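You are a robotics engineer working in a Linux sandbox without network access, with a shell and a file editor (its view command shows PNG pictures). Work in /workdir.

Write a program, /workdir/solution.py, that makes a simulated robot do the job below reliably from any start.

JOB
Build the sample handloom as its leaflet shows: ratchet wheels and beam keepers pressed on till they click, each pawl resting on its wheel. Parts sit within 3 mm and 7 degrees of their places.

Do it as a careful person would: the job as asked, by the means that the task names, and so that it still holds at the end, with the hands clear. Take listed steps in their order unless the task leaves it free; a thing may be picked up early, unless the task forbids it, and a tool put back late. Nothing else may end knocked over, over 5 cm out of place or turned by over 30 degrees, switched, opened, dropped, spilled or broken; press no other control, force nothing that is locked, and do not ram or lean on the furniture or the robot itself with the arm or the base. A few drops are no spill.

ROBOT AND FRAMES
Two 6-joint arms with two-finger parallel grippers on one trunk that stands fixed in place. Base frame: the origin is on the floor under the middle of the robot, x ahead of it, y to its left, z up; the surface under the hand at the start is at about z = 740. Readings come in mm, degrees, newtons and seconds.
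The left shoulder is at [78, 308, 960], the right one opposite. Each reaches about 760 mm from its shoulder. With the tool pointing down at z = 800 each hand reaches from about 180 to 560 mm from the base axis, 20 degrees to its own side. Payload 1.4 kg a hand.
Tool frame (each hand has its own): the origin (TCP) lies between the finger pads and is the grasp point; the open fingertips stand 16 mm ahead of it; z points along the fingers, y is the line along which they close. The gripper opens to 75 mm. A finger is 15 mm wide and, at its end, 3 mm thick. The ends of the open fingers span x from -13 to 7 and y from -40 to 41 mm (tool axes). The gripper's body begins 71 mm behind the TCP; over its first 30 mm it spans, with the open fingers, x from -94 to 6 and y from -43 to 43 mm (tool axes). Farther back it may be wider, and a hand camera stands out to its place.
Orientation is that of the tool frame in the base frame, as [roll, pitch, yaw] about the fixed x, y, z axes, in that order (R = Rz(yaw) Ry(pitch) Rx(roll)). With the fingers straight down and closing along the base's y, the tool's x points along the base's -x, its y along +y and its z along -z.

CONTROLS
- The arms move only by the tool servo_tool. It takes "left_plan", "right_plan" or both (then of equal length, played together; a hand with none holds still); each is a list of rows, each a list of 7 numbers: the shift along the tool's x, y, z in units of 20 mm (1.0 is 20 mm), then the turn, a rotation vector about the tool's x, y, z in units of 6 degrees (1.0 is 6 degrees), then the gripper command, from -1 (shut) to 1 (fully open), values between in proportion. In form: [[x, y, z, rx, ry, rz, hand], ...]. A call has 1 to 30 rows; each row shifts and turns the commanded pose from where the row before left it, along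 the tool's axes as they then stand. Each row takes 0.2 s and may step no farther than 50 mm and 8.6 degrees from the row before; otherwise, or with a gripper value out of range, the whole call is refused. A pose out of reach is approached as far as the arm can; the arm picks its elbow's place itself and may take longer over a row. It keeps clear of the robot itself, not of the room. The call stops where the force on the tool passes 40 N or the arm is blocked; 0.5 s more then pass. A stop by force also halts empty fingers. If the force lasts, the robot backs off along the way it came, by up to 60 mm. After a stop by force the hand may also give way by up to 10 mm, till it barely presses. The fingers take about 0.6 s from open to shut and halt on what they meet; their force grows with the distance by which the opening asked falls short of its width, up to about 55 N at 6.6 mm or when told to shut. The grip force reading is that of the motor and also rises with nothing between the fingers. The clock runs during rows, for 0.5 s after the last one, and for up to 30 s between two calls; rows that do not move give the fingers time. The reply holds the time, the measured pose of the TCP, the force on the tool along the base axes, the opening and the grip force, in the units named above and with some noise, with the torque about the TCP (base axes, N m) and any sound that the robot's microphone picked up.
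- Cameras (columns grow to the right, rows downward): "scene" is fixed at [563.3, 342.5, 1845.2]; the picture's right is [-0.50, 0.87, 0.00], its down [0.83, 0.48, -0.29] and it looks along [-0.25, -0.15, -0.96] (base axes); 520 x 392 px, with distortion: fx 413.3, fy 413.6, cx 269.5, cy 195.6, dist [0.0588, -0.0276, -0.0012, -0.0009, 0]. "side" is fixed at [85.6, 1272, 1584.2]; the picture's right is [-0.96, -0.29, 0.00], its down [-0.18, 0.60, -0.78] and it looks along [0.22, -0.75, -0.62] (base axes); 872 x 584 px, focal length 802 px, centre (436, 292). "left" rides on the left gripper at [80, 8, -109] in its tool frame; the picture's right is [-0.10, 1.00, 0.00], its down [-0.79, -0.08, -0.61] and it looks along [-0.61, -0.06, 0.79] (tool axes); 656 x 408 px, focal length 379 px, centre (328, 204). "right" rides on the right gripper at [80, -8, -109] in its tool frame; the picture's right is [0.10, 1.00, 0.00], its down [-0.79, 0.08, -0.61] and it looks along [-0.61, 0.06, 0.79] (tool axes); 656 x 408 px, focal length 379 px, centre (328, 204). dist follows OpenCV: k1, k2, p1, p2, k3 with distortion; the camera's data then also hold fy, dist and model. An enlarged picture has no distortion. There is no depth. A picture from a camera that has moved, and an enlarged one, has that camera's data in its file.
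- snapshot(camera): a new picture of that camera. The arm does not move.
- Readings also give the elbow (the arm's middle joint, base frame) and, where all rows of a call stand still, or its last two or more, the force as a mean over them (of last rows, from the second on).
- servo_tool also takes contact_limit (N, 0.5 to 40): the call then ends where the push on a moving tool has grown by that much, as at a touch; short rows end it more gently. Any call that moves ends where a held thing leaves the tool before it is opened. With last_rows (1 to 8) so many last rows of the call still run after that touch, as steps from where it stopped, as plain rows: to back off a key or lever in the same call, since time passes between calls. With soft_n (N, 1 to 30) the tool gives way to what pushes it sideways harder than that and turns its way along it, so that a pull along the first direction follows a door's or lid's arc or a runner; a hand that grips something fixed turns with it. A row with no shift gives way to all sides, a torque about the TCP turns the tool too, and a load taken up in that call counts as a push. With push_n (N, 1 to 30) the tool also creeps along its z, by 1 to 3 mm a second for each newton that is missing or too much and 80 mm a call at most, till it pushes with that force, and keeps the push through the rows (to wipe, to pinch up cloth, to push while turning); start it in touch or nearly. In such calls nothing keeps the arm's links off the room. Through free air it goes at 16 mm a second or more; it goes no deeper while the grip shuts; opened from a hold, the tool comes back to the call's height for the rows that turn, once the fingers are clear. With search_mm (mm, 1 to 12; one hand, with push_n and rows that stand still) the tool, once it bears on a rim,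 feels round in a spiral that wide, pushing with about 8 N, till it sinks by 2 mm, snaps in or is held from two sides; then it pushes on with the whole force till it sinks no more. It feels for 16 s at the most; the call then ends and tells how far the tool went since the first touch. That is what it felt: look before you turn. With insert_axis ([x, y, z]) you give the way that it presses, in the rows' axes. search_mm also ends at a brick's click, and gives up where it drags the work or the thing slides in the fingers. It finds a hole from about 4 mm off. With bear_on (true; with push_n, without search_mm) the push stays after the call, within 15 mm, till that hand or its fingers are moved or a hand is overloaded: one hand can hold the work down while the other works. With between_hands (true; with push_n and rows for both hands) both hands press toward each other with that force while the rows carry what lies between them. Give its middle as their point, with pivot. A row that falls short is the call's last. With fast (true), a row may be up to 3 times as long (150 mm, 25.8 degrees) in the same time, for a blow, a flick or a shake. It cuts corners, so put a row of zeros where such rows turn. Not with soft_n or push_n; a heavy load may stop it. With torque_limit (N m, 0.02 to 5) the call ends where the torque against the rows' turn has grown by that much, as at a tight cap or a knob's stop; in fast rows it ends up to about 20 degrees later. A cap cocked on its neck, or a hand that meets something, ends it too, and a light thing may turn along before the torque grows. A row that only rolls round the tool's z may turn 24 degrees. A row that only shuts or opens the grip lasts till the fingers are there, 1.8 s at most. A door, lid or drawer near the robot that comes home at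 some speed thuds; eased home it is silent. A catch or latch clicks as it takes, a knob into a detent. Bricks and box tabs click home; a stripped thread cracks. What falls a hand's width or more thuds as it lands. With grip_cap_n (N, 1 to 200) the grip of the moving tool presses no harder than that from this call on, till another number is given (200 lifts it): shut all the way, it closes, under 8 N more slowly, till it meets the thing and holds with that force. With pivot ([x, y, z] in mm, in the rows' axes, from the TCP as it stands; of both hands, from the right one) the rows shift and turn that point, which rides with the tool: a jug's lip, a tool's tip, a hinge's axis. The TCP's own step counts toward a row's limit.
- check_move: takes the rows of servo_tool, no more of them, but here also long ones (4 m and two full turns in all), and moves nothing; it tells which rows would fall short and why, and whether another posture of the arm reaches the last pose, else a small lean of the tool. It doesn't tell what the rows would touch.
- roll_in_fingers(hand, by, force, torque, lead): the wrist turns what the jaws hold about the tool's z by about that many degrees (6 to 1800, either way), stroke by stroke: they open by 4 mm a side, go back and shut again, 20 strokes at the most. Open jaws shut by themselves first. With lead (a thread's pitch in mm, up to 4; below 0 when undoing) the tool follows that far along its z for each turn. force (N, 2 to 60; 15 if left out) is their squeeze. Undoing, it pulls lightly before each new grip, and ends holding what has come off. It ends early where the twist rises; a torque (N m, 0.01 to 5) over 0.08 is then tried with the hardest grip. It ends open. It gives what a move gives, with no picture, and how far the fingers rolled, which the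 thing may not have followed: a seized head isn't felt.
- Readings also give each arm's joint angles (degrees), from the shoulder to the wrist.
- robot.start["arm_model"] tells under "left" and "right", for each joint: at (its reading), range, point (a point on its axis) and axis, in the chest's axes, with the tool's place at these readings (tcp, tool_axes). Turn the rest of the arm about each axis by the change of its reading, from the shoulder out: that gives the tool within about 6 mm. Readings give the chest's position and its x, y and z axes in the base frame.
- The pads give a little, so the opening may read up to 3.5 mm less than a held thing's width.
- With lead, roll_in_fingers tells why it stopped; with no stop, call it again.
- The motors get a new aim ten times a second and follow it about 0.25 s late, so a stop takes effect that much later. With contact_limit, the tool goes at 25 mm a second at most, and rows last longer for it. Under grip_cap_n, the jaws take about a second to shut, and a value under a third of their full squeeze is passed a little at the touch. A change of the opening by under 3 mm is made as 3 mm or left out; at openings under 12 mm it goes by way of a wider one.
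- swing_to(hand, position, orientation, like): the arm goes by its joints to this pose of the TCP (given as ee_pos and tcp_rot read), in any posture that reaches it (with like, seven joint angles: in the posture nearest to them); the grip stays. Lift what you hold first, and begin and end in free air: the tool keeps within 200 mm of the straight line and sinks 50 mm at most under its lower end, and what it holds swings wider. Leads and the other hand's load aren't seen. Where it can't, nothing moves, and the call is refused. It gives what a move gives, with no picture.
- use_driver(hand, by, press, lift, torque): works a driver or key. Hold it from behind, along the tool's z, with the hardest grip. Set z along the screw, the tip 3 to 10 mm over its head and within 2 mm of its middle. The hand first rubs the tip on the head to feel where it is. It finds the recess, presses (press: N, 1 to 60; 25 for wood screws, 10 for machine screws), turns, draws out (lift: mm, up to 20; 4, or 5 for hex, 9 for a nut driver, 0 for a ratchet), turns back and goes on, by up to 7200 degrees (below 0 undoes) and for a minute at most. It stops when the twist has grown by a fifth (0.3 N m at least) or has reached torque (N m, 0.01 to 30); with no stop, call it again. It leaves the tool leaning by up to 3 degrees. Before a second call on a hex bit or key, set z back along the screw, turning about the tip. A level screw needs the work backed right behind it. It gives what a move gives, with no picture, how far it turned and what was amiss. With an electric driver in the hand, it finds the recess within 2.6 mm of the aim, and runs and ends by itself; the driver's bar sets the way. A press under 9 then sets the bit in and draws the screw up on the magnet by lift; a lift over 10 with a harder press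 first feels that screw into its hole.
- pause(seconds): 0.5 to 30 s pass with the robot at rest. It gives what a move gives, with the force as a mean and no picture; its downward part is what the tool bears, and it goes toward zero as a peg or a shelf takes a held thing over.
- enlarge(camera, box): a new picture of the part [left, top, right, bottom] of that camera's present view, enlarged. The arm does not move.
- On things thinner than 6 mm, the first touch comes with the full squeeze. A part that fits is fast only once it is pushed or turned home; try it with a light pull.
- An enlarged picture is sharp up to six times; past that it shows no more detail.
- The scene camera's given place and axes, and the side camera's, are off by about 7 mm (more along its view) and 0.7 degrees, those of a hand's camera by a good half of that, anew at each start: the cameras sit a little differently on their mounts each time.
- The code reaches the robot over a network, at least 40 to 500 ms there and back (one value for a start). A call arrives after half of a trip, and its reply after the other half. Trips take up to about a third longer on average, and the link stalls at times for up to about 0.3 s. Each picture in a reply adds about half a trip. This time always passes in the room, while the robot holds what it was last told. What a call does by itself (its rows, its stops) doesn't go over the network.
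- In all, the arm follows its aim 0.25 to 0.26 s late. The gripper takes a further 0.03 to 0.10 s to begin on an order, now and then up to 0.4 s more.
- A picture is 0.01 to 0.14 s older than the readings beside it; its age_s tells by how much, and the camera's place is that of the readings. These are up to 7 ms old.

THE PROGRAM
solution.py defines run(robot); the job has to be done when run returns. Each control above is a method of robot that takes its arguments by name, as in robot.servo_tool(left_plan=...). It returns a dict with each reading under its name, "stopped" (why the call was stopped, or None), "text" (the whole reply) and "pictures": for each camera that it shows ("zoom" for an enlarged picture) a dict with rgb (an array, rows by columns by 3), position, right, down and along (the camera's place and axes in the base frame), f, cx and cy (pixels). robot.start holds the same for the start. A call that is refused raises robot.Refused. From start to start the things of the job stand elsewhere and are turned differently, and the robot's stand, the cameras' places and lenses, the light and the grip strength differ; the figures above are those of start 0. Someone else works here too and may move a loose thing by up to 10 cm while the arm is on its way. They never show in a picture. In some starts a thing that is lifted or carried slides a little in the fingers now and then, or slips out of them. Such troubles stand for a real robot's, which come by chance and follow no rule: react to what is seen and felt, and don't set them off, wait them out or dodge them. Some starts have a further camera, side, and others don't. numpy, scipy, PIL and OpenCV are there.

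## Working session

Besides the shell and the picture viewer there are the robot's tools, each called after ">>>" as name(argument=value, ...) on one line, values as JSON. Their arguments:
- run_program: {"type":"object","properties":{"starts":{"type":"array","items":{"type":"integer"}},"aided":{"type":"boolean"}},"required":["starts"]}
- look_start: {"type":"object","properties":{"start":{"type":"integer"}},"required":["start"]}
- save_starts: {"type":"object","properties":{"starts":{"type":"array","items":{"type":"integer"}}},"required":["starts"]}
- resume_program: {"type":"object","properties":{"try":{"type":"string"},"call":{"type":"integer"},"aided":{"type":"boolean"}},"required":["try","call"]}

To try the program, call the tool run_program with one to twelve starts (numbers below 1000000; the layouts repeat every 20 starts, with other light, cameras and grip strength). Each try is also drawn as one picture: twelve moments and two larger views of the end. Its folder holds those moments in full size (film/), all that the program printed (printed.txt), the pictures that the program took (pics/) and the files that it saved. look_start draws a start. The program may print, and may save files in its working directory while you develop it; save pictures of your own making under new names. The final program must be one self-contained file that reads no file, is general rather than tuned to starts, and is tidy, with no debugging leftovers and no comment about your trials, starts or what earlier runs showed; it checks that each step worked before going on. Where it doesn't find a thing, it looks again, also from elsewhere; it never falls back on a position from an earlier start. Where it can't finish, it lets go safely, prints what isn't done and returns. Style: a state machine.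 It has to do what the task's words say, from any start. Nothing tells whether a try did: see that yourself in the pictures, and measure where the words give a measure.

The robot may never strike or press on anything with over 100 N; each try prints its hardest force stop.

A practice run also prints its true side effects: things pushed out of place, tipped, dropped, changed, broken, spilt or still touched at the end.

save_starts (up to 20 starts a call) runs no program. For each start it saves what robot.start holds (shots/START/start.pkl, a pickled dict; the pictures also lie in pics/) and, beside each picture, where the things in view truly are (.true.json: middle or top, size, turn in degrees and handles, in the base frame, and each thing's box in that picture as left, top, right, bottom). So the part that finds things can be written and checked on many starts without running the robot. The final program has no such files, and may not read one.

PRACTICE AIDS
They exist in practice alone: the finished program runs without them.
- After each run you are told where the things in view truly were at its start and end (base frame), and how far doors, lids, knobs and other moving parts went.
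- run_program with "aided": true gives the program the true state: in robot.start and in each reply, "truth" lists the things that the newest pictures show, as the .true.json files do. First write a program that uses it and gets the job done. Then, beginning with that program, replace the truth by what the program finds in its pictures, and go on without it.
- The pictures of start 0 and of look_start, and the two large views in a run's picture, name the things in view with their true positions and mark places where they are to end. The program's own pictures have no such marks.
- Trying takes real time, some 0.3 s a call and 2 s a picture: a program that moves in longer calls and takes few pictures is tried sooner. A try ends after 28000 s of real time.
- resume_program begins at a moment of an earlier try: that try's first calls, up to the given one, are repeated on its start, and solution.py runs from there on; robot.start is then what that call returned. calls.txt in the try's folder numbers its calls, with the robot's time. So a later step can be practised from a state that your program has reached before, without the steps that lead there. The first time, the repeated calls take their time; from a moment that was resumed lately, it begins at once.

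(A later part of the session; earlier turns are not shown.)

```bash
cd /workdir; cat src/g_world.py
```

```text
# ---------------------------------------------------------------- what is where

class World:
    """The arms and the things as far as they are known, and the ways of looking at them."""

    def __init__(self, robot):
        self.robot = robot
        self.arms = [Arm(robot, name) for name in ('left', 'right')]
        self.trunk = Thing('trunk', TRUNK, pose())
        self.things = [Thing('table', SHAPES['table'], flat(0, 0, TABLE)), self.trunk, Thing('shoulders', SHOULDERS, pose())]
        self.overhead = camera_pose(robot.start['pictures']['scene'])
        self.built, self.anchors = {}, {}

    def named(self, name):
        return [t for t in self.things if t.name == name]

    @property
    def base(self):
        return self.named('base')[0]

    @property
    def holders(self):
        return [t for t in self.things if t.name in FLOORS]

    def riders(self, holder):
        return [holder] + [t for t in self.things if t.holder is holder]

    def other(self, arm):
        return next(a for a in self.arms if a is not arm)

    def nearest(self, point):
        return min(self.arms, key=lambda arm: np.linalg.norm(arm.nominal[:3, 3] - point))

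    def holder_under(self, part):
        """The tray or base that a part lies on, if any."""
        return next((t for t in self.holders
                     if (np.abs(apply(inv(t.T) @ part.T, part.shape.middle) - t.shape.middle)
                         < (t.shape.high - t.shape.low) / 2)[:2].all()), None)

    def build_in(self, part, seat):
        self.built[part], part.T, part.holder = seat, self.base.T @ seat, self.base

    def bodies(self):
        return [t for arm in self.arms for t in arm.body()]

    def mover(self, arm, opening=None):
        things = self.things + self.other(arm).body()
        return Mover(arm, things, max(arm.opening, arm.asked) if opening is None else opening, arm.load, arm.grip)

    def travel(self, arm, q):
        arm.watching = False
        arm.play(self.mover(arm).rows(arm.aim, q))
        if apart(arm.tool, arm.aimed)[0] > 12:
            arm.aim = arm.q

    def reach(self, arm, tool):
        """Takes the tool from anywhere to a pose in free air."""
        arm.local = np.eye(4)
        q = arm.joints(tool)
        if not np.isfinite(strain(q)):
            raise Setback('out of reach')
        self.travel(arm, q)

    def park(self, arm):
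        arm.local = np.eye(4)
        if np.abs(arm.aim - arm.parked).max() > 1:
            self.travel(arm, arm.parked)

    def zoomed(self, camera, T, point=None, size=None):
        """A view from a camera at T: all of it, or the part that is size mm high round a point."""
        whole = View(self.robot.start['pictures'][camera], T)
        middle, extent = whole.size / 2, whole.size
        if point is not None:
            middle, depth = whole.project(point)
            extent = whole.size * np.clip(size * whole.f / depth / whole.size[1], 1 / 6, 1)
        corner = np.clip(middle - extent / 2, 0, whole.size - extent)
        reply = self.robot.enlarge(camera=camera, box=np.r_[corner, corner + extent].round().astype(int).tolist())
        return View(reply['pictures']['zoom'], T)

    def sliding(self, holder, shift, degrees):
        return Freedom(self.riders(holder), apply(holder.T, holder.shape.middle), (shift, shift, 0), (0, 0, degrees))

    def unseen(self, things):
        """All that may hide some things from above."""
        return [t for t in self.things if t not in things] + self.bodies()

    def locate(self, view, holder, centre, span, yaws):
        """Looks for a tray, the base or the leaflet, with what it holds, up to span from centre."""
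        things, level, options = self.riders(holder), TABLE - holder.shape.low[2], []
        group, known = [(t.shape, inv(holder.T) @ t.T) for t in things], self.unseen(things)

        def put(T):
            for thing, (_, local) in zip(things, group):
                thing.T = T @ local
        taken = [apply(t.T, t.shape.middle) for t in self.holders if t is not holder]
        found = [T for _, T in hunt(view, group, known, (*centre, level), span, 8, yaws, 24)
                 if all(np.linalg.norm((apply(T, holder.shape.middle) - point)[:2]) > 200 for point in taken)]
        before = holder.T
        for T in found[:4]:
            put(hunt(view, group, known, T[:3, 3], (60, 60), 4, heading(T) + np.arange(-8, 9, 2), 1)[0][1])
            fit = Fit([view], things, known + things, [Freedom(things, holder.T[:3, 3], (8, 8, 0), (0, 0, 2)),
                                                       Freedom(things, holder.T[:3, 3], (0, 0, 6), (0.6, 0.6, 0))], 24)
            if fit.support[holder] > 0.4:
                options.append((fit.score, flat(*holder.T[:2, 3], level, heading(holder.T))))
        put(max(options, key=lambda option: option[0], default=(0, before))[1])
        if not options:
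            raise Setback(f'the {holder.name} is not to be seen')

    def survey(self):
        """Finds the big things in the picture from above, and that camera's true pose with them."""
        del self.things[3:]
        whole = self.zoomed('scene', self.overhead)
        for name, yaws in (('fittings tray', range(0, 360, 8)), ('base', range(0, 180, 8)),
                           ('frame tray', range(0, 360, 8)), ('leaflet', range(-48, 49, 8))):
            holder = Thing(name, SHAPES[name], pose())
            self.things += [holder] + [Thing(kind, SHAPES[kind], T, holder) for kind, T in PACKING.get(name, [])]
            self.locate(whole, holder, (520, 250), (350, 750), yaws)
        views = [whole] + [self.zoomed('scene', self.overhead, apply(t.T, t.shape.middle), 380) for t in self.holders]
        big, middle = self.holders + self.named('leaflet'), self.base.T[:3, 3]
        freedoms = [Freedom(views + self.things[3:], middle, (12, 12, 0), (0, 0, 0.7)),
                    Freedom(views, middle, (0, 0, 10), (0.7, 0.7, 0))]
        Fit(views, big + [self.trunk], self.things + self.bodies(), freedoms + [self.sliding(t, 4, 1) for t in big], 64)
        self.overhead, self.anchors = whole.T, {t: t.T for t in self.holders}

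    def refit(self, holder):
        """Looks from above where a tray or the base stands now."""
        for _ in range(2):
            view = self.zoomed('scene', self.overhead, apply(holder.T, holder.shape.middle), 420)
            fit = Fit([view], self.riders(holder), self.things + self.bodies(), [self.sliding(holder, 5, 1.5)], 48)
            self.anchors[holder] = holder.T
            if fit.support[holder] > 0.6:
                return
            self.locate(self.zoomed('scene', self.overhead), holder, holder.T[:2, 3], (250, 250),
                        heading(holder.T) + np.arange(-64, 65, 8))

    def vantage(self, arm, point, bearing, slope, distance):
        """The tool pose from which the hand's camera sees a point past the fingers; bearing is from the arm's foot."""
        x, y = point[:2] - arm.nominal[:2, 3]
        R = turn(Z, math.degrees(math.atan2(y, x)) + bearing) @ turn(Y, slope - 69) @ DOWN
        return pose(point - R @ (distance * turn(Y, -21) @ Z + arm.mount[:3, 3]), R)

    @staticmethod
    def find_mount(arm, pictures):
        """Finds where the camera sits on the hand by the fingers in some of its pictures."""
        fingers, nominal = [Thing('finger', shape, T[0]) for shape, T in hand_pieces(pose()[None], arm.opening)[:3]], arm.nominal_mount
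        for spread in (1, 2):
            views = [View(picture, nominal) for picture in pictures]
            freedom = Freedom(views, nominal[:3, 3], spread * np.array((2.7, 2.7, 7)), 0.25, nominal[:3, :3])
            if min(Fit(views, fingers[:2], fingers, [freedom], 64 * spread ** 2).support.values()) > 0.65:
                arm.mount = views[0].T
                return

    def calibrate(self, arm):
        """Finds an arm's errors by how its camera sees the things from several sides."""
        tray = self.named('frame tray' if arm.side > 0 else 'fittings tray')[0]
        near, far, pictures = apply(tray.T, tray.shape.middle), self.base.T[:3, 3], []
        shots = [(0.5, 0, 55), (0.0, 0, 75), (0.2, 75, 65), (0.2, -75, 65), (1.0, 0, 50), (0.4, 45, 45), (0.4, -45, 45),
                 (0.0, 0, 40)]
        for share, bearing, slope in shots:
            qs = arm.joints(np.array([self.vantage(arm, near + share * (far - near), bearing, slope, d) for d in (400, 450, 500)]))
            qs = qs[np.isfinite(strain(qs))]
            lower = arm.joints(shifted(arm.links(qs)[3], (20, 0, -45)))
            qs = qs[self.mover(arm).room(np.where(np.isfinite(lower), lower, qs)) > 15] if len(qs) else qs
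            if len(qs):
                self.travel(arm, qs[0])
                pictures.append(self.robot.snapshot(camera=arm.name)['pictures'][arm.name])
                self.find_mount(arm, pictures)
                view = View(pictures[-1], arm.tool @ arm.mount)
                riding = self.riding(arm, view)
                seen = self.holders + [t for t in self.things if t.name.endswith(('side', 'beam'))]
                fit = Fit([view], seen, self.things + riding.members[1:] + self.other(arm).body(), [riding], 100, 150)
                if fit.share(seen) > 0.5:
                    arm.learn(view.T, riding.basis @ fit.spread @ riding.basis.T)
        if len(arm.sightings) < 3 or arm.mount is arm.nominal_mount:
            raise Setback(f'the {arm.name} camera does not show the things')

    @staticmethod
    def riding(arm, view):
        """The freedom of a hand's camera, with all that rides with it."""
        freedom = Freedom([view] + arm.body()[:3] + ([arm.load] if arm.load else []), arm.tool[:3, 3], 1, 1)
        freedom.basis = arm.camera_doubt()
        return freedom.since(arm.camera(arm.q, arm.errors))

    def watch(self, arm, point, things, eye, slopes=(12, 25, 38, 52, 68)):
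        """Brings a free hand to where its camera shows some things round a point, from another side than an eye."""
        arm.local, arm.watching, options = np.eye(4), False, []
        stands = itertools.product(range(-100, 101, 20), slopes, (250, 320, 400, 480, 560, 640))
        qs = arm.joints(np.array([self.vantage(arm, point, *stand) for stand in stands]))
        qs = qs[strain(qs) < 2]
        qs = qs[self.mover(arm, OPEN).room(qs, 24.0) > 23] if len(qs) else qs
        points = [apply(t.T, t.shape.points) for t in things]
        points = [p[np.argsort(np.linalg.norm(p - point, axis=1))[:360:8]] for p in points]
        screens, sight = self.things + self.other(arm).body(), unit(point - eye)
        for q in qs:
            lens = (arm.links(q)[3, 0] @ arm.mount)[:3, 3]
            seen = [(cast(lens, p - lens, screens, lambda t: t.shape.fringe)[0] > 0.997).mean() + 0.02 for p in points]
            across = np.linalg.norm(np.cross(unit(point - lens), sight))
            options.append((seen[0] * np.mean(seen[1:] or 1) * across / (1 + strain(q) + np.abs(q - arm.aim).max() / 200), q))
        if options:
            self.travel(arm, max(options, key=lambda option: option[0])[1])
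            arm.watching = True
            if arm.asked < OPEN:
                arm.jaws(OPEN)

    def show(self, point, thing, eye=None):
        """Has one hand watch a thing round a point, with the other one parked. Tells which, if either can."""
        for arm in (self.nearest(point), self.other(self.nearest(point))):
            self.park(self.other(arm))
            self.watch(arm, point, [thing], self.overhead[:3, 3] if eye is None else eye, (35, 45, 55, 68))
            if arm.watching:
                return arm
        return None

    def play(self):
        """Puts the built parts back in their seats, and tells their freedoms in them."""
        axes, freedoms = self.base.T[:3, :3], []
        for part, seat in self.built.items():
            part.T = self.base.T @ seat
            freedoms.append(Freedom([part], part.T[:3, 3], *PLAY[part.name.split()[-1]], axes))
        rocking = [t for t in self.built if not t.name.endswith(('side', 'post', 'heddle'))]
        return freedoms + [Freedom(rocking, self.base.T[:3, 3], (0, 1.5, 0), 0, axes)]

    @staticmethod
    def slipping(arm, slack):
        """Puts a hand's load flush with the pads, and tells its freedom to slide on them by about slack mm."""
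        tool, slipped = arm.tool, untwist(arm.grip @ inv(arm.flush), np.zeros(3)) * (1, 0, 1, 0, 1, 0)
        arm.load.T = tool @ twist(slipped, np.zeros(3)) @ arm.flush
        along_x, _, along_z = slack + 0.012 * np.ptp(apply(arm.grip, arm.load.shape.corners), axis=0)
        return Freedom([arm.load], tool[:3, 3], (along_x, 0.4, along_z), (0.5, 2 * slack, 0.5), tool[:3, :3])

    def look(self, arm, parts=(), freedoms=(), starts=12, close=None, slack=1.5):
        """Fits the trays, the loom, the hand's load and some more parts to a picture from the hand.

        The part close is also looked at from above, and by the other hand if that is watching."""
        views, other = [View(self.robot.snapshot(camera=arm.name)['pictures'][arm.name], arm.tool @ arm.mount)], self.other(arm)
        riding, steady = self.riding(arm, views[0]), [*self.holders, *self.built]
        placing = [riding] + [self.sliding(t, 1.5, 0.4).since(self.anchors[t]) for t in self.holders]
        if close:
            field = apply(close.T, close.shape.middle), close.shape.reach + 170
            views.append(self.zoomed('scene', self.overhead, *field))
            if other.watching:
                views.append(self.zoomed(other.name, other.tool @ other.mount, *field))
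                placing.append(self.riding(other, views[-1]))
        freedoms = [*placing, *freedoms, *self.play()] + ([self.slipping(arm, slack)] if arm.load else [])
        parts = list(dict.fromkeys(filter(None, [*parts, *steady, arm.load])))
        scene = self.things + riding.members[1:4] + arm.body()[3:] + other.body()
        fit = Fit(views, parts, scene, freedoms, starts, 160)
        seen = sum(fit.count[t] for t in steady)
        if fit.share(steady) < 0.58 and seen > 30:
            for freedom in placing:
                freedom.basis = 3 * freedom.basis
            fit = Fit(views, parts, scene, freedoms, 64, 160)
        if close:
            self.anchors.update({t: t.T for t in self.holders if fit.shares(t, 50).get(views[1], 0) > 0.6})
        elif fit.share(steady) > 0.65 and seen > 120 and arm.unfamiliar:
            arm.learn(views[0].T, riding.basis @ fit.spread[:6, :6] @ riding.basis.T)
        for seeing, view in zip((arm, other), views[::2]):
            seeing.local = view.T @ inv(seeing.camera(seeing.q, seeing.errors))
        if arm.load:
            arm.grip = inv(arm.tool) @ arm.load.T
        return fit


class Search:
    """Finds a part anew that is not where it was thought to be."""

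    TILE, LIKELY, SURE = 240.0, 0.45, 0.6

    def __init__(self, world, part, misses):
        """misses holds the points at which it was found before, to no avail."""
        self.world, self.part, self.shape, self.misses = world, part, part.shape, misses
        self.known, self.last = [t for t in world.things if t is not part], part.T
        self.middle = np.r_[apply(part.T, self.shape.middle)[:2], TABLE + 15]

    def doubt(self, point):
        """Grows for each miss at a point, and far from the trays, the base and where the part was last."""
        far = min(np.linalg.norm(point - self.middle), *(t.shape.depth(apply(inv(t.T), [point]))[0] for t in self.world.holders))
        return 0.08 * sum(np.linalg.norm(point - miss) < 12 for miss in self.misses) + max(far - 50, 0) / 400

    def from_above(self, point, size):
        for arm in self.world.arms:
            self.world.park(arm)
        view = self.world.zoomed('scene', self.world.overhead, point, size)
        view.screens = self.world.bodies()
        return view

    def from_hand(self, point, size, eye=None):
        arm = self.world.show(point, Thing(self.part.name, self.shape, pose(point - self.shape.middle)), eye)
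        if not arm:
            return None
        self.world.look(arm, starts=24)
        view = self.world.zoomed(arm.name, arm.tool @ arm.mount, point, size)
        view.screens = arm.body()[:3]
        return view

    def guesses(self, seeing, centre):
        """The likeliest poses at which the part lies round centre, with their scores."""
        view = seeing(centre, self.TILE + 2.2 * self.shape.reach)
        if not view:
            return
        clues = Clues(view, self.known, self.shape, centre, 0.55 * self.TILE)
        for R in attitudes(self.part.name, False):
            chart = clues.chart(R)
            ray, height = clues.ray(chart), -((self.shape.corners - self.shape.middle) @ R[2]).min()
            point = view.eye + ray * (min(cast(view.eye, ray[None], self.known)[0][0], 2000) + height / min(ray[2], -0.1))
            if np.linalg.norm(point - centre) < self.TILE:
                yield chart.max() - self.doubt(point), pose(point - R @ self.shape.middle, R)

    def candidates(self, views, point):
        """Some poses round a point, unlike each other, that agree with the views."""
        shape, span = self.shape, 21 + self.shape.reach / 8
        clues = [Clues(view, self.known, shape, point, 1.5 * span) for view in views]
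        grid = point + span * np.array(list(itertools.product(np.linspace(-1, 1, 19), repeat=3)))
        grid = grid[grid[:, 2] > TABLE + 3]
        cells, Rs, found, poses = [c.cells(grid) for c in clues], attitudes(self.part.name, True), [], []
        for R in Rs[np.argsort([-clues[0].chart(R).max() for R in Rs])[:400]]:
            scores = sum(c.chart(R)[where] for c, where in zip(clues, cells))
            found.append((scores.max(), pose(grid[scores.argmax()] - R @ shape.middle, R)))
        for _, T in sorted(found, key=lambda option: -option[0]):
            if len(poses) < 10 and all(shape.depth(apply(inv(T) @ other, shape.corners)).max() > 3 for other in poses):
                poses.append(T)
        return poses

    def freedom(self):
        half = (self.shape.high - self.shape.low) / 2
        return Freedom([self.part], apply(self.part.T, self.shape.middle), 2.5, 180 / np.sqrt(half @ half - half ** 2), self.part.T[:3, :3])

    def polish(self, views, T, jolt=0.0):
        """Fits the part to the views, from about the pose T. Tells how well it fits and rests on things, and its pose."""
        part, cameras = self.part, [view.T for view in views]
        part.T = T
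        self.freedom().move(jolt * np.ones(6))
        fit = Fit(views, [part], self.world.things, [self.freedom()] + [Freedom([v], v.eye, 0.8, 0) for v in views[1:]], 16, 140)
        shares = [(marks.trust > 0.55).sum() / (len(marks.trust) + 8) for marks in fit.marks if len(marks.trust) > 8]
        for view, camera in zip(views, cameras):
            view.T = camera
        gap = Obstacles(self.known).room([(self.shape, part.T[None])], 30.0)[0]
        return sum(shares) / max(len(shares), 2) - max((gap - 2) / 25, (-gap - 2) / 10, 0), part.T

    def identify(self, views, guess):
        """The best of the poses round a guess, with its score."""
        options = [self.polish(views, T) for T in [guess] + self.candidates(views, apply(guess, self.shape.middle))]
        rng = np.random.default_rng(0)
        for k in range(18):
            options.sort(key=lambda option: -option[0])
            options.append(self.polish(views, options[k % 3][1], rng.normal(size=6) * (k > 2)))
        score, T = max(options, key=lambda option: option[0])
        return score - self.doubt(apply(T, self.shape.middle)), T

    def examine(self, guess):
        """Looks at a place from above, and with a hand from two sides."""
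        point, size, self.part.T = apply(guess, self.shape.middle), 2 * self.shape.reach + 80, guess
        views = [self.from_above(point, size)]
        for _ in range(2):
            views += filter(None, [self.from_hand(point, size, views[-1].eye)])
        return self.identify(views, guess) if len(views) > 1 else (0.0, guess)

    def run(self):
        """Looks round where the part was last, then all over the table, and at last with the hands. Tells whether it found it."""
        world, across = self.world, unit(np.cross(self.world.overhead[:3, 0], Z))
        tiles = [self.middle + self.TILE * (i * across + j * np.cross(across, Z)) for i in range(-5, 6) for j in range(-5, 6)]
        tiles = sorted((p for p in tiles if p[0] > 80 and np.linalg.norm(p - world.nearest(p).nominal[:3, 3]) < 720),
                       key=lambda p: np.linalg.norm(p - self.middle))
        best, tried = (0.0, self.last), []
        guesses = [(np.inf, self.last)] if self.last[2, 3] < TABLE + 130 else []
        for seeing, centres in ((self.from_above, tiles[:1]), (self.from_above, tiles[1:]), (self.from_hand, tiles[:9])):
            guesses += [guess for centre in centres for guess in self.guesses(seeing, centre)]
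            enough = len(tried) + (3 if len(centres) == 1 else 4)
            for score, T in sorted(guesses, key=lambda guess: -guess[0]):
                point = apply(T, self.shape.middle)
                fresh = all(np.linalg.norm(point - other) > 20 for other in tried)
                if fresh and score >= self.LIKELY and len(tried) < enough and best[0] < self.SURE + 0.1:
                    tried.append(point)
                    best = max(best, self.examine(T), key=lambda option: option[0])
            if best[0] > self.SURE:
                break
        self.part.T = best[1] if best[0] > self.SURE else self.last
        return best[0] > self.SURE
```

```bash
cd /workdir; cat src/f_loom.py
```

```text
# ---------------------------------------------------------------- the loom

U, V = 0, 1


class Fitting:
    """How a kind of part goes home, along way in the base's frame. U and V are the two directions across that way.

    The part leads with a point nose mm ahead of its origin. rims tells with how many mm to go it can land on
    something, and in which directions it is then to be swept. In each direction it comes leaning by slant degrees
    and aside mm from its middle, and its guides may give way by give mm. For the last short mm there is no room
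    for the fingers to open."""

    def __init__(self, nose, rims, slant, aside, give=(0, 0), way=-Z, short=0.0, clicks=False):
        self.nose, self.rims, self.way, self.short, self.clicks = nose, rims, way, short, clicks
        self.slant, self.aside, self.give = (np.array(pair, float) for pair in (slant, aside, give))
        self.levels = np.array([max((left for left, axes in rims.items() if axis in axes), default=0) for axis in (U, V)])
        self.entry = max(rims) + 2


FITTINGS = {
    'side': Fitting(0, {14: (V, U), 7: (U,)}, (1, 12), (3, 4), (4, 0)),
    'post': Fitting(0, {17: (V, U)}, (8, 8), (4, 4)),
    'rail': Fitting(-18, {36: (V,), 18: (U,)}, (12, 0), (3.5, 0), (0, 4)),
    'beam': Fitting(0, {41: (V,), 30: (U,)}, (0, 0), (0, 0), (0, 3)),
    'wheel': Fitting(7, {17: (V,)}, (0, -12), (0, 3), way=Y, short=9, clicks=True),
    'keeper': Fitting(17, {17: (U,)}, (12, 0), (4, 0), clicks=True),
    'pawl': Fitting(5, {16: (V,)}, (0, -12), (0, 3), way=Y, short=7),
    'heddle': Fitting(0, {74: (U,), 67: (U, V)}, (10, 3.5), (3.5, 3), (4, 4)),
    'shuttle': Fitting(5, {8: (U,)}, (8, 0), (4, 0), (2, 4)),
}


# How loosely the parts sit in the loom: sigmas of their shift in mm and their turn in degrees, in the base's axes.
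PLAY = {'side': ((0.3, 0.4, 0), (1.5, 0, 0)), 'post': ((0.3, 0.3, 0), (0.8, 0.8, 0)), 'rail': ((0.4, 0.8, 0), 0),
        'beam': ((0.3, 1.8, 0), 0), 'wheel': ((0, 2, 0), (0, 6, 0)), 'keeper': ((0, 1, 0), 0),
        'pawl': ((0, 1.5, 0), (0, 3, 0)), 'heddle': ((1, 1, 0), 0), 'shuttle': ((1, 1, 0), 0)}


class Place:
    """Where a part belongs, in the base's frame. It is put in at T, from where it settles at home."""

    def __init__(self, kind, home, T=None):
        self.kind, self.home, self.fitting = kind, home, FITTINGS[kind.split()[-1]]
        self.T = home if T is None else T
        self.settling = home @ inv(self.T)
        self.part, self.done, self.fast, self.pressed = None, False, False, False

    def holds(self, T):
        """Tells whether the part, at the pose T in the base's frame, sits here."""
        shape, off = SHAPES[self.kind], inv(self.home) @ T
        return np.linalg.norm(apply(off, shape.middle) - shape.middle) < 3.5 and shape.depth(apply(off, shape.corners)).max() < 5.5


def pawl_place(s):
    """A pawl goes on raised over its wheel, and with its hub ahead, since a finger is in the way of its tip."""
    return Place('pawl', flat(s * 42, -100, 69.5, 90 - 90 * s) @ spun(X, 90) @ spun(Z, -3),
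                 flat(s * 42, -99, 69.5, 90 - 93 * s) @ spun(X, 90) @ spun(Z, 5))


def leaflet_steps():
    return [
        [Place('plain side', flat(0, 85, -14)), Place('pinned side', flat(0, -85, -14))],
        [Place('post', flat(0, 64, -17, 180)), Place('post', flat(0, -64, -17))]
        + mirrored(lambda s: Place('rail', flat(s * 128, 0, 30, 90))),
        [Place('cloth beam', flat(-85, 0, 40.6, 90)), Place('warp beam', flat(85, 0, 40.6, 90))],
        mirrored(lambda s: Place('wheel', pose((s * 85, -100, 40.6)) @ spun(X, 90)))
        + [Place('keeper', flat(s * 85, t * 85, 66)) for t in (-1, 1) for s in (-1, 1)],
        mirrored(pawl_place) + [Place('heddle', flat(0, 0, 23, 90)), Place('shuttle', flat(-35, 0, 88, 90))]]


class Hold:
    """A family of grips: the fingertips at one of the tips, closing along across, and pointing along towards
    after a lean about across. They open by gap a side, and only a hold that fits is used to put a part in."""

    def __init__(self, tips, across, towards, width, leans=range(-60, 61, 10), gap=7.0, fits=True, cost=0.0):
        self.width, self.gap, self.fits = width, gap, fits
        self.tools, self.costs = [], []
        for (rank, tip), lean, y in itertools.product(enumerate(tips), leans, (across, -across)):
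            z = turn(across, lean) @ towards
            self.tools.append(pose(tip - TIP[2] * z, np.column_stack([np.cross(y, z), y, z])))
            self.costs.append(cost + 0.3 * rank + (lean / 70) ** 2)


class Kind:
    """The grips of a kind of part as tool poses in its frame, and the turns that leave it as it was."""

    def __init__(self, name, holds, alike):
        self.shape, self.alike = SHAPES[name], np.array(alike)
        rows = [(T, cost, h.width, h.gap, h.fits) for h in holds for T, cost in zip(h.tools, h.costs)]
        tools, costs, widths, gaps, fits = (np.array(column) for column in zip(*rows))
        alone = Obstacles([Thing(name, self.shape, pose())])
        free = alone.room(hand_pieces(tools, widths + 2 * gaps)) > 1.5
        self.tools = (self.alike[:, None] @ tools[free]).reshape(-1, 4, 4)
        self.costs, self.widths, self.gaps, self.fits = (np.tile(a[free], len(alike)) for a in (costs, widths, gaps, fits))
        self.openings = self.widths + 2 * self.gaps


@functools.cache
def kind_of(name):
    same, half_turn = [pose()], [pose(), spun(Z, 180)]
    if name == 'base':
        return Kind(name, [Hold([(x, 98.25, -10) for x in (0, 50, -50, 100, -100)], Y, -Z, 13.5, (-20, 0, 20), 4.0)], half_turn)
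    if name.endswith('side'):
        fallen = mirrored(lambda s: Hold([(x, 3 * s, 73) for x in (-107, 107)], X, s * Y, 30.8, (-20, 0, 20), 3.5, False))
        return Kind(name, [Hold([(0, 0, 77), (12, 0, 77), (-12, 0, 77)], Y, -Z, 12)] + fallen, same)
    if name.endswith('beam'):
        tips = [(x, 0, -7) for x in (0, 20, -20, 40, -40)]
        return Kind(name, [Hold(tips, Y, -Z, 34 if name == 'cloth beam' else 40, range(-60, 61, 15), gap=5.0)],
                    [spun(X, a) for a in range(0, 360, 20)])
    if name == 'rail':
        return Kind(name, [Hold([(x, 0, 24) for x in (0, 25, -25)], Y, -Z, 10),
                           Hold([(x, 2.5, 22) for x in (55, -55)], Z, Y, 44, (-30, 0, 30), 5.0, False)], half_turn)
    if name == 'post':
        return Kind(name, [Hold([(0, 0, 88), (0, 0, 96)], X, -Z, 24),
                           Hold([(0, 0, 40)], X, -Z, 24, (-90, -70, 70, 90), fits=False),
                           Hold([(0, 0, 30)], Y, -Z, 20, (-90, -70, 70, 90), fits=False)], same)
    if name == 'heddle':
        return Kind(name, [Hold([(x, 0, 72) for x in (0, 25, -25)], Y, -Z, 10)], half_turn)
    if name == 'shuttle':
        return Kind(name, [Hold([(x, 0, -4) for x in (0, 20, -20, 40, -40)], Y, -Z, 27, gap=5.0),
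                           Hold([(x, 0, 0) for x in (75, -75)], Z, Y, 10, (-30, 0, 30), fits=False)],
                    half_turn + [T @ spun(X, 180) for T in half_turn])
    if name == 'keeper':
        wide = range(-90, 91, 15)
        return Kind(name, [Hold([(0, 0, 2.5), (0, 0, 5), (8, 0, 4), (11, 0, 4)], Y, -Z, 15, wide, gap=5.0),
                           Hold([(0, 0, 2.5), (0, 0, 5), (0, 3, 6), (0, -3, 6)], X, -Z, 30, wide, gap=4.0, cost=0.3),
                           Hold([(0, y, -10) for y in (3, -3)], X, -Z, 12, range(90, 271, 30), 5.0, False),
                           Hold([(0, 0, -8)], Y, -Z, 12, range(90, 271, 30), 5.0, False),
                           Hold([(x, y, -2.5) for x in (-3, 0, 3) for y in (-3, 1)], Z, -Y, 29, range(-90, 91, 10), 4.0, False)], half_turn)
    if name == 'wheel':
        return Kind(name, [Hold([(0, 0, -4)], Y, -Z, 44, (-40, -20, 0, 20, 40), gap=5.0, fits=False),
                           Hold([(10, 0, 0)], Z, -X, 14, (0,), gap=4.0)],
                    [spun(Z, a) @ spun(X, b) for a in np.arange(0, 360, 22.5) for b in (0, 180)])
    return Kind(name, [Hold([(0, 0, -2.5)], Y, -Z, 18, (-40, -20, 0, 20, 40), gap=5.0, fits=False),
                       Hold([(34, -3, 0)], Z, -Y, 10, gap=4.0)], [pose(), spun(X, 180)])


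def upright(up):
    return Rotation.align_vectors([Z], [unit(up)])[0].as_matrix()


def lying(shape, R):
    return pose(-(shape.corners @ R[2]).min() * Z, R)


def rests_of(name):
    """The poses in which a part can lie on the level z = 0; in the first it is safe to put it down."""
    ups = {'post': (Z, X, -X, Y, -Y), 'keeper': (Z, Y, -Z, (0.88, 0, 0.47)), 'rail': (Z, Y), 'heddle': (Z, Y),
           'plain side': (Z, Y, -Y), 'pinned side': (Z, -Y, (0, 0.97, 0.23)), 'pawl': (Z, (-0.08, 1, 0))}.get(name, [Z])
    return [lying(SHAPES[name], upright(up)) for up in ups]


def attitudes(name, tilted):
    """The ways in which a part may lie turned: at rest on a level, or leaning on something as well."""
    shape, rests = SHAPES[name], [T[:3, :3] for T in rests_of(name)]
    if tilted:
        ups = [turn(Z, 137.5 * k) @ turn(Y, math.degrees(math.acos(1 - (k + 0.5) / 20))) @ Z for k in range(40)]
        rests += [upright(up / np.maximum(shape.high - shape.low, 40) ** 0.75) for up in ups]
    return np.vstack([turns(Z, np.arange(0, 360, np.clip(400 / shape.reach, 4, 12))) @ R for R in rests])


class Leg:
    """One hand's share in moving a part: its grip, the part's pose at the end, and what happens there."""

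    PLACE, PASS, PUT_DOWN, PUT_BACK = 'place', 'pass', 'put down', 'put back'

    def __init__(self, arm, tool, width, gap, fits, end=None, ending=None):
        self.arm, self.tool, self.width, self.gap, self.fits = arm, tool, width, gap, fits
        self.opening, self.end, self.ending = width + 2 * gap, end, ending

    def until(self, end, ending):
        return Leg(self.arm, self.tool, self.width, self.gap, self.fits, end, ending)


class Planner:
    """Finds the legs that take a part to its place: directly, from hand to hand, or by way of a put-down."""

    BACK, LIFT, STAND_OFF = 45.0, 45.0, 20.0
    PASSING, RESTING, FREEING = 5.0, 7.0, 50.0

    def __init__(self, arms, things, part, place, base, leeway=0.0, whim=0):
        """The fingers may brush things by leeway mm. After setbacks, a whim above 0 makes it try other grips."""
        self.arms, self.part, self.kind, self.leeway = arms, part, kind_of(part.name), leeway
        self.costs = self.kind.costs + np.random.default_rng(whim).uniform(0, min(whim, 3), len(self.kind.costs))
        self.things = [t for t in things if t is not part]
        way, short = base[:3, :3] @ place.fitting.way, place.fitting.short
        self.goals = base @ place.T @ self.kind.alike
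        self.short, self.out = -way * short, -way * (place.fitting.entry + self.STAND_OFF - short)
        fits, count = self.kind.fits, len(self.kind.tools)
        self.last_costs = {arm: np.full(count, np.inf) for arm in arms}
        self.last_ends = {arm: np.zeros((count, 4, 4)) for arm in arms}
        for arm in arms:
            self.last_costs[arm][fits], self.last_ends[arm][fits] = self.placing(
                arm, self.kind.tools[fits], self.kind.openings[fits])

    def lifting(self, arm, tools, openings, most=150):
        return working(arm, self.things, tools, openings, self.LIFT * Z, self.leeway, most)

    def picking(self, arm, T, costs=0.0):
        """For each grip, the cost of picking the part up from the pose T, on top of the given costs."""
        costs, kind = costs + self.costs, self.kind
        ks = np.isfinite(costs)
        costs[ks] += self.lifting(arm, T @ kind.tools[ks], kind.openings[ks], 300)
        return costs

    def placing(self, arm, tools, openings):
        """For each of some grips: the cost of putting the part in with it, and the part's pose then."""
        every = (shifted(self.goals, self.short) @ tools[:, None]).reshape(-1, 4, 4)
        _, first, back = np.unique((every.reshape(-1, 16) @ np.sqrt(np.arange(16))).round(4), True, True)
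        cost = working(arm, self.things, every[first], np.repeat(openings, len(self.goals))[first], self.out, self.leeway)
        cost = cost[back].reshape(len(tools), -1)
        return cost.min(1), self.goals[cost.argmin(1)]

    def leg(self, arm, k):
        kind = self.kind
        return Leg(arm, kind.tools[k], kind.widths[k], kind.gaps[k], kind.fits[k], self.last_ends[arm][k], Leg.PLACE)

    def plan(self, held=None):
        """The cost and the legs, beginning with the leg held if the part is in a hand already."""
        if held:
            cost, end = self.placing(held.arm, held.tool[None], np.array([held.opening]))
            firsts, plans = [(0.0, held)], [(cost[0] if held.fits else np.inf, [held.until(end[0], Leg.PLACE)])]
        else:
            firsts, plans = [], []
            for arm in self.arms:
                costs = self.picking(arm, self.part.T)
                firsts += [(costs[k], self.leg(arm, k)) for k in np.argsort(costs)[:25] if np.isfinite(costs[k])]
                costs = costs + self.last_costs[arm]
                plans.append((costs.min(), [self.leg(arm, costs.argmin())]))
        placeable = any(np.isfinite(costs).any() for costs in self.last_costs.values())
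        for planning in (self.passing, self.resting, self.freeing) if placeable else ():
            plans += planning(firsts, min(cost for cost, _ in plans))
        cost, legs = min(plans, key=lambda plan: plan[0])
        return cost, legs if np.isfinite(cost) else []

    def passing(self, firsts, limit):
        pairs, plans = [], []
        for cost, leg in firsts:
            taker = next(a for a in self.arms if a is not leg.arm)
            costs = cost + self.PASSING + self.costs + self.last_costs[taker]
            ks = np.argsort(costs)[:min(200, (costs < limit).sum())]
            if len(ks):
                costs = costs[ks] + cramped(self.between_hands(leg, ks) - 1, self.leeway / 2)
                pairs += [(costs[i], leg, self.leg(taker, ks[i])) for i in np.argsort(costs)[:5]]
        for cost, giving, taking in sorted(pairs, key=lambda pair: pair[0])[:40]:
            if cost + 0.5 < limit:
                effort, end = self.meeting(giving, taking)
                plans.append((cost + effort, [giving.until(end, Leg.PASS), taking]))
                limit = min(limit, cost + effort)
        return plans

    def between_hands(self, leg, ks):
        """The room between the hand of a leg and hands with the grips ks, either of them open."""
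        kind, rooms = self.kind, []
        for mine, theirs in ((leg.width, kind.openings), (leg.opening, kind.widths)):
            hand = [Thing('hand', shape, T[0]) for shape, T in hand_pieces(leg.tool[None], mine)]
            rooms.append(Obstacles(hand).room(hand_pieces(kind.tools[ks], theirs[ks]), 8.0))
        return np.minimum(*rooms)

    def meeting(self, giving, taking):
        """The cost of the best pose at which to pass the part on, and that pose."""
        poses = meeting_poses()
        qs = [[leg.arm.joints(poses @ leg.tool @ pose(-back * Z)) for back in (0, self.BACK)] for leg in (giving, taking)]
        cost = sum(strain(q) + (q[:, 3:] ** 2).sum(1) / 12000 for pair in qs for q in pair) / 2
        for k in np.argsort(cost)[:min(8, np.isfinite(cost).sum())]:
            giver, taker = giving.arm.body(qs[0][0][k], giving.opening), taking.arm.pieces(qs[1][0][k], taking.opening)
            rooms = [Obstacles(giver).room(taker[4:]), Obstacles(giver[4:]).room(taker[:4]),
                     Mover(giving.arm, self.things, giving.opening, self.part, inv(giving.tool)).room([qs[0][0][k]]),
                     Mover(taking.arm, self.things, taking.opening).room([qs[1][0][k]])]
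            if min(rooms) > 12:
                return cost[k], poses[k]
        return np.inf, None

    def spots(self, rest, count):
        """Poses in which the part can be left on a tray or on the base, lying as it does in the pose rest."""
        rng, shape = np.random.default_rng(0), self.kind.shape
        floors = [t.T @ pose(rng.uniform(t.shape.low, t.shape.high) * (1, 1, 0) + FLOORS[t.name] * Z)
                  for t in self.things if t.name in FLOORS for _ in range(count)]
        spots = np.array([T @ spun(Z, rng.uniform(0, 360)) @ rest @ self.kind.alike[rng.integers(len(self.kind.alike))]
                          for T in floors])
        under = apply(spots, shape.corners[np.argsort(shape.corners[:, 0])[::1 + len(shape.corners) // 16]])
        under[:, :, 2] = under[:, :, 2].min(1, keepdims=True) - 3
        borne = [t.shape.depth(apply(inv(t.T), under.reshape(-1, 3))) < 0 for t in self.things if t.name in FLOORS]
        free = Obstacles(self.things).room([(shape, shifted(spots, 8 * Z))], 8.0) > 7.5
        return spots[free & np.any(borne, 0).reshape(len(spots), -1).all(1)]

    def resting(self, firsts, limit):
        if not firsts or limit < self.RESTING + 2:
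            return []
        spots, plans = self.spots(rests_of(self.part.name)[0], 500), []
        if not len(spots):
            return []

        def rough(arm, tools, costs):
            at = (spots[:, None] @ tools).reshape(-1, 4, 4)
            return (strain(arm.joints(at)) + 2.5 * (1 + at[:, 2, 2])).reshape(len(spots), -1).T + costs[:, None]
        lasts = {arm: np.argsort(costs + self.costs)[:60] for arm, costs in self.last_costs.items()}
        putting = np.vstack([rough(leg.arm, leg.tool[None], np.array([cost])) for cost, leg in firsts])
        taking = np.vstack([rough(arm, self.kind.tools[ks], self.last_costs[arm][ks]) for arm, ks in lasts.items()])
        total = putting.min(0) + taking.min(0)
        for k in np.argsort(total)[:min(10, np.isfinite(total).sum())]:
            options = [firsts[i] for i in np.argsort(putting[:, k])[:3]]
            costs = [cost + self.lifting(leg.arm, (spots[k] @ leg.tool)[None], np.array([leg.opening]))[0] for cost, leg in options]
            cost = min(costs) + min(self.picking(arm, spots[k], self.last_costs[arm]).min() for arm in self.arms)
            plans.append((cost + self.RESTING, [options[np.argmin(costs)][1].until(spots[k], Leg.PUT_DOWN)]))
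        return plans

    def freeing(self, firsts, limit):
        """As a last resort the part is only put down where there are more ways to take it."""
        plans = []
        for rest in rests_of(self.part.name) if np.isinf(limit) else []:
            spots = self.spots(rest, 200)
            for cost, leg in sorted(firsts, key=lambda first: first[0])[:3]:
                costs = cost + self.lifting(leg.arm, spots @ leg.tool, np.full(len(spots), leg.opening))
                for k in np.argsort(costs)[:min(3, np.isfinite(costs).sum())]:
                    ways = sum(np.isfinite(self.picking(arm, spots[k])).sum() for arm in self.arms)
                    plans.append((self.FREEING + costs[k] + 200 / (ways + 1), [leg.until(spots[k], Leg.PUT_DOWN)]))
            if plans:
                break
        return plans


def working(arm, things, tools, openings, away, leeway=0.0, most=150):
    """What it costs to work at each of some tool poses, to come along the fingers and to leave by away."""
    qs = [arm.joints(T) for T in (tools, tools @ pose(-Planner.BACK * Z), shifted(tools, away))]
    cost = sum(strain(q) for q in qs) / 3 + 2.5 * (1 + tools[:, 2, 2])
    rows = np.argsort(cost)[:min(most, np.isfinite(cost).sum())]
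    total = np.full(len(cost), np.inf)
    if len(rows):
        room = Mover(arm, things, np.tile(openings[rows], 3)).room(np.vstack([q[rows] for q in qs]), 8.0)
        total[rows] = cost[rows] + cramped(room.reshape(3, -1).min(0), leeway)
    return total


def cramped(room, leeway=0.0):
    """What it costs to work with so little room. At a price, up to leeway mm of the least room may be lacking."""
    lack = np.maximum(0.8 - room, 0)
    return np.where(lack <= leeway, 4 / (room + lack) - 0.5 + 14 * lack / max(leeway, 1), np.inf)


@functools.cache
def meeting_poses(count=5000):
    poses = np.tile(np.eye(4), (count, 1, 1))
    poses[:, :3, :3] = Rotation.random(count, 0).as_matrix()
    poses[:, :3, 3] = np.random.default_rng(0).uniform((330, -90, 930), (470, 90, 1020), (count, 3))
    return poses
```

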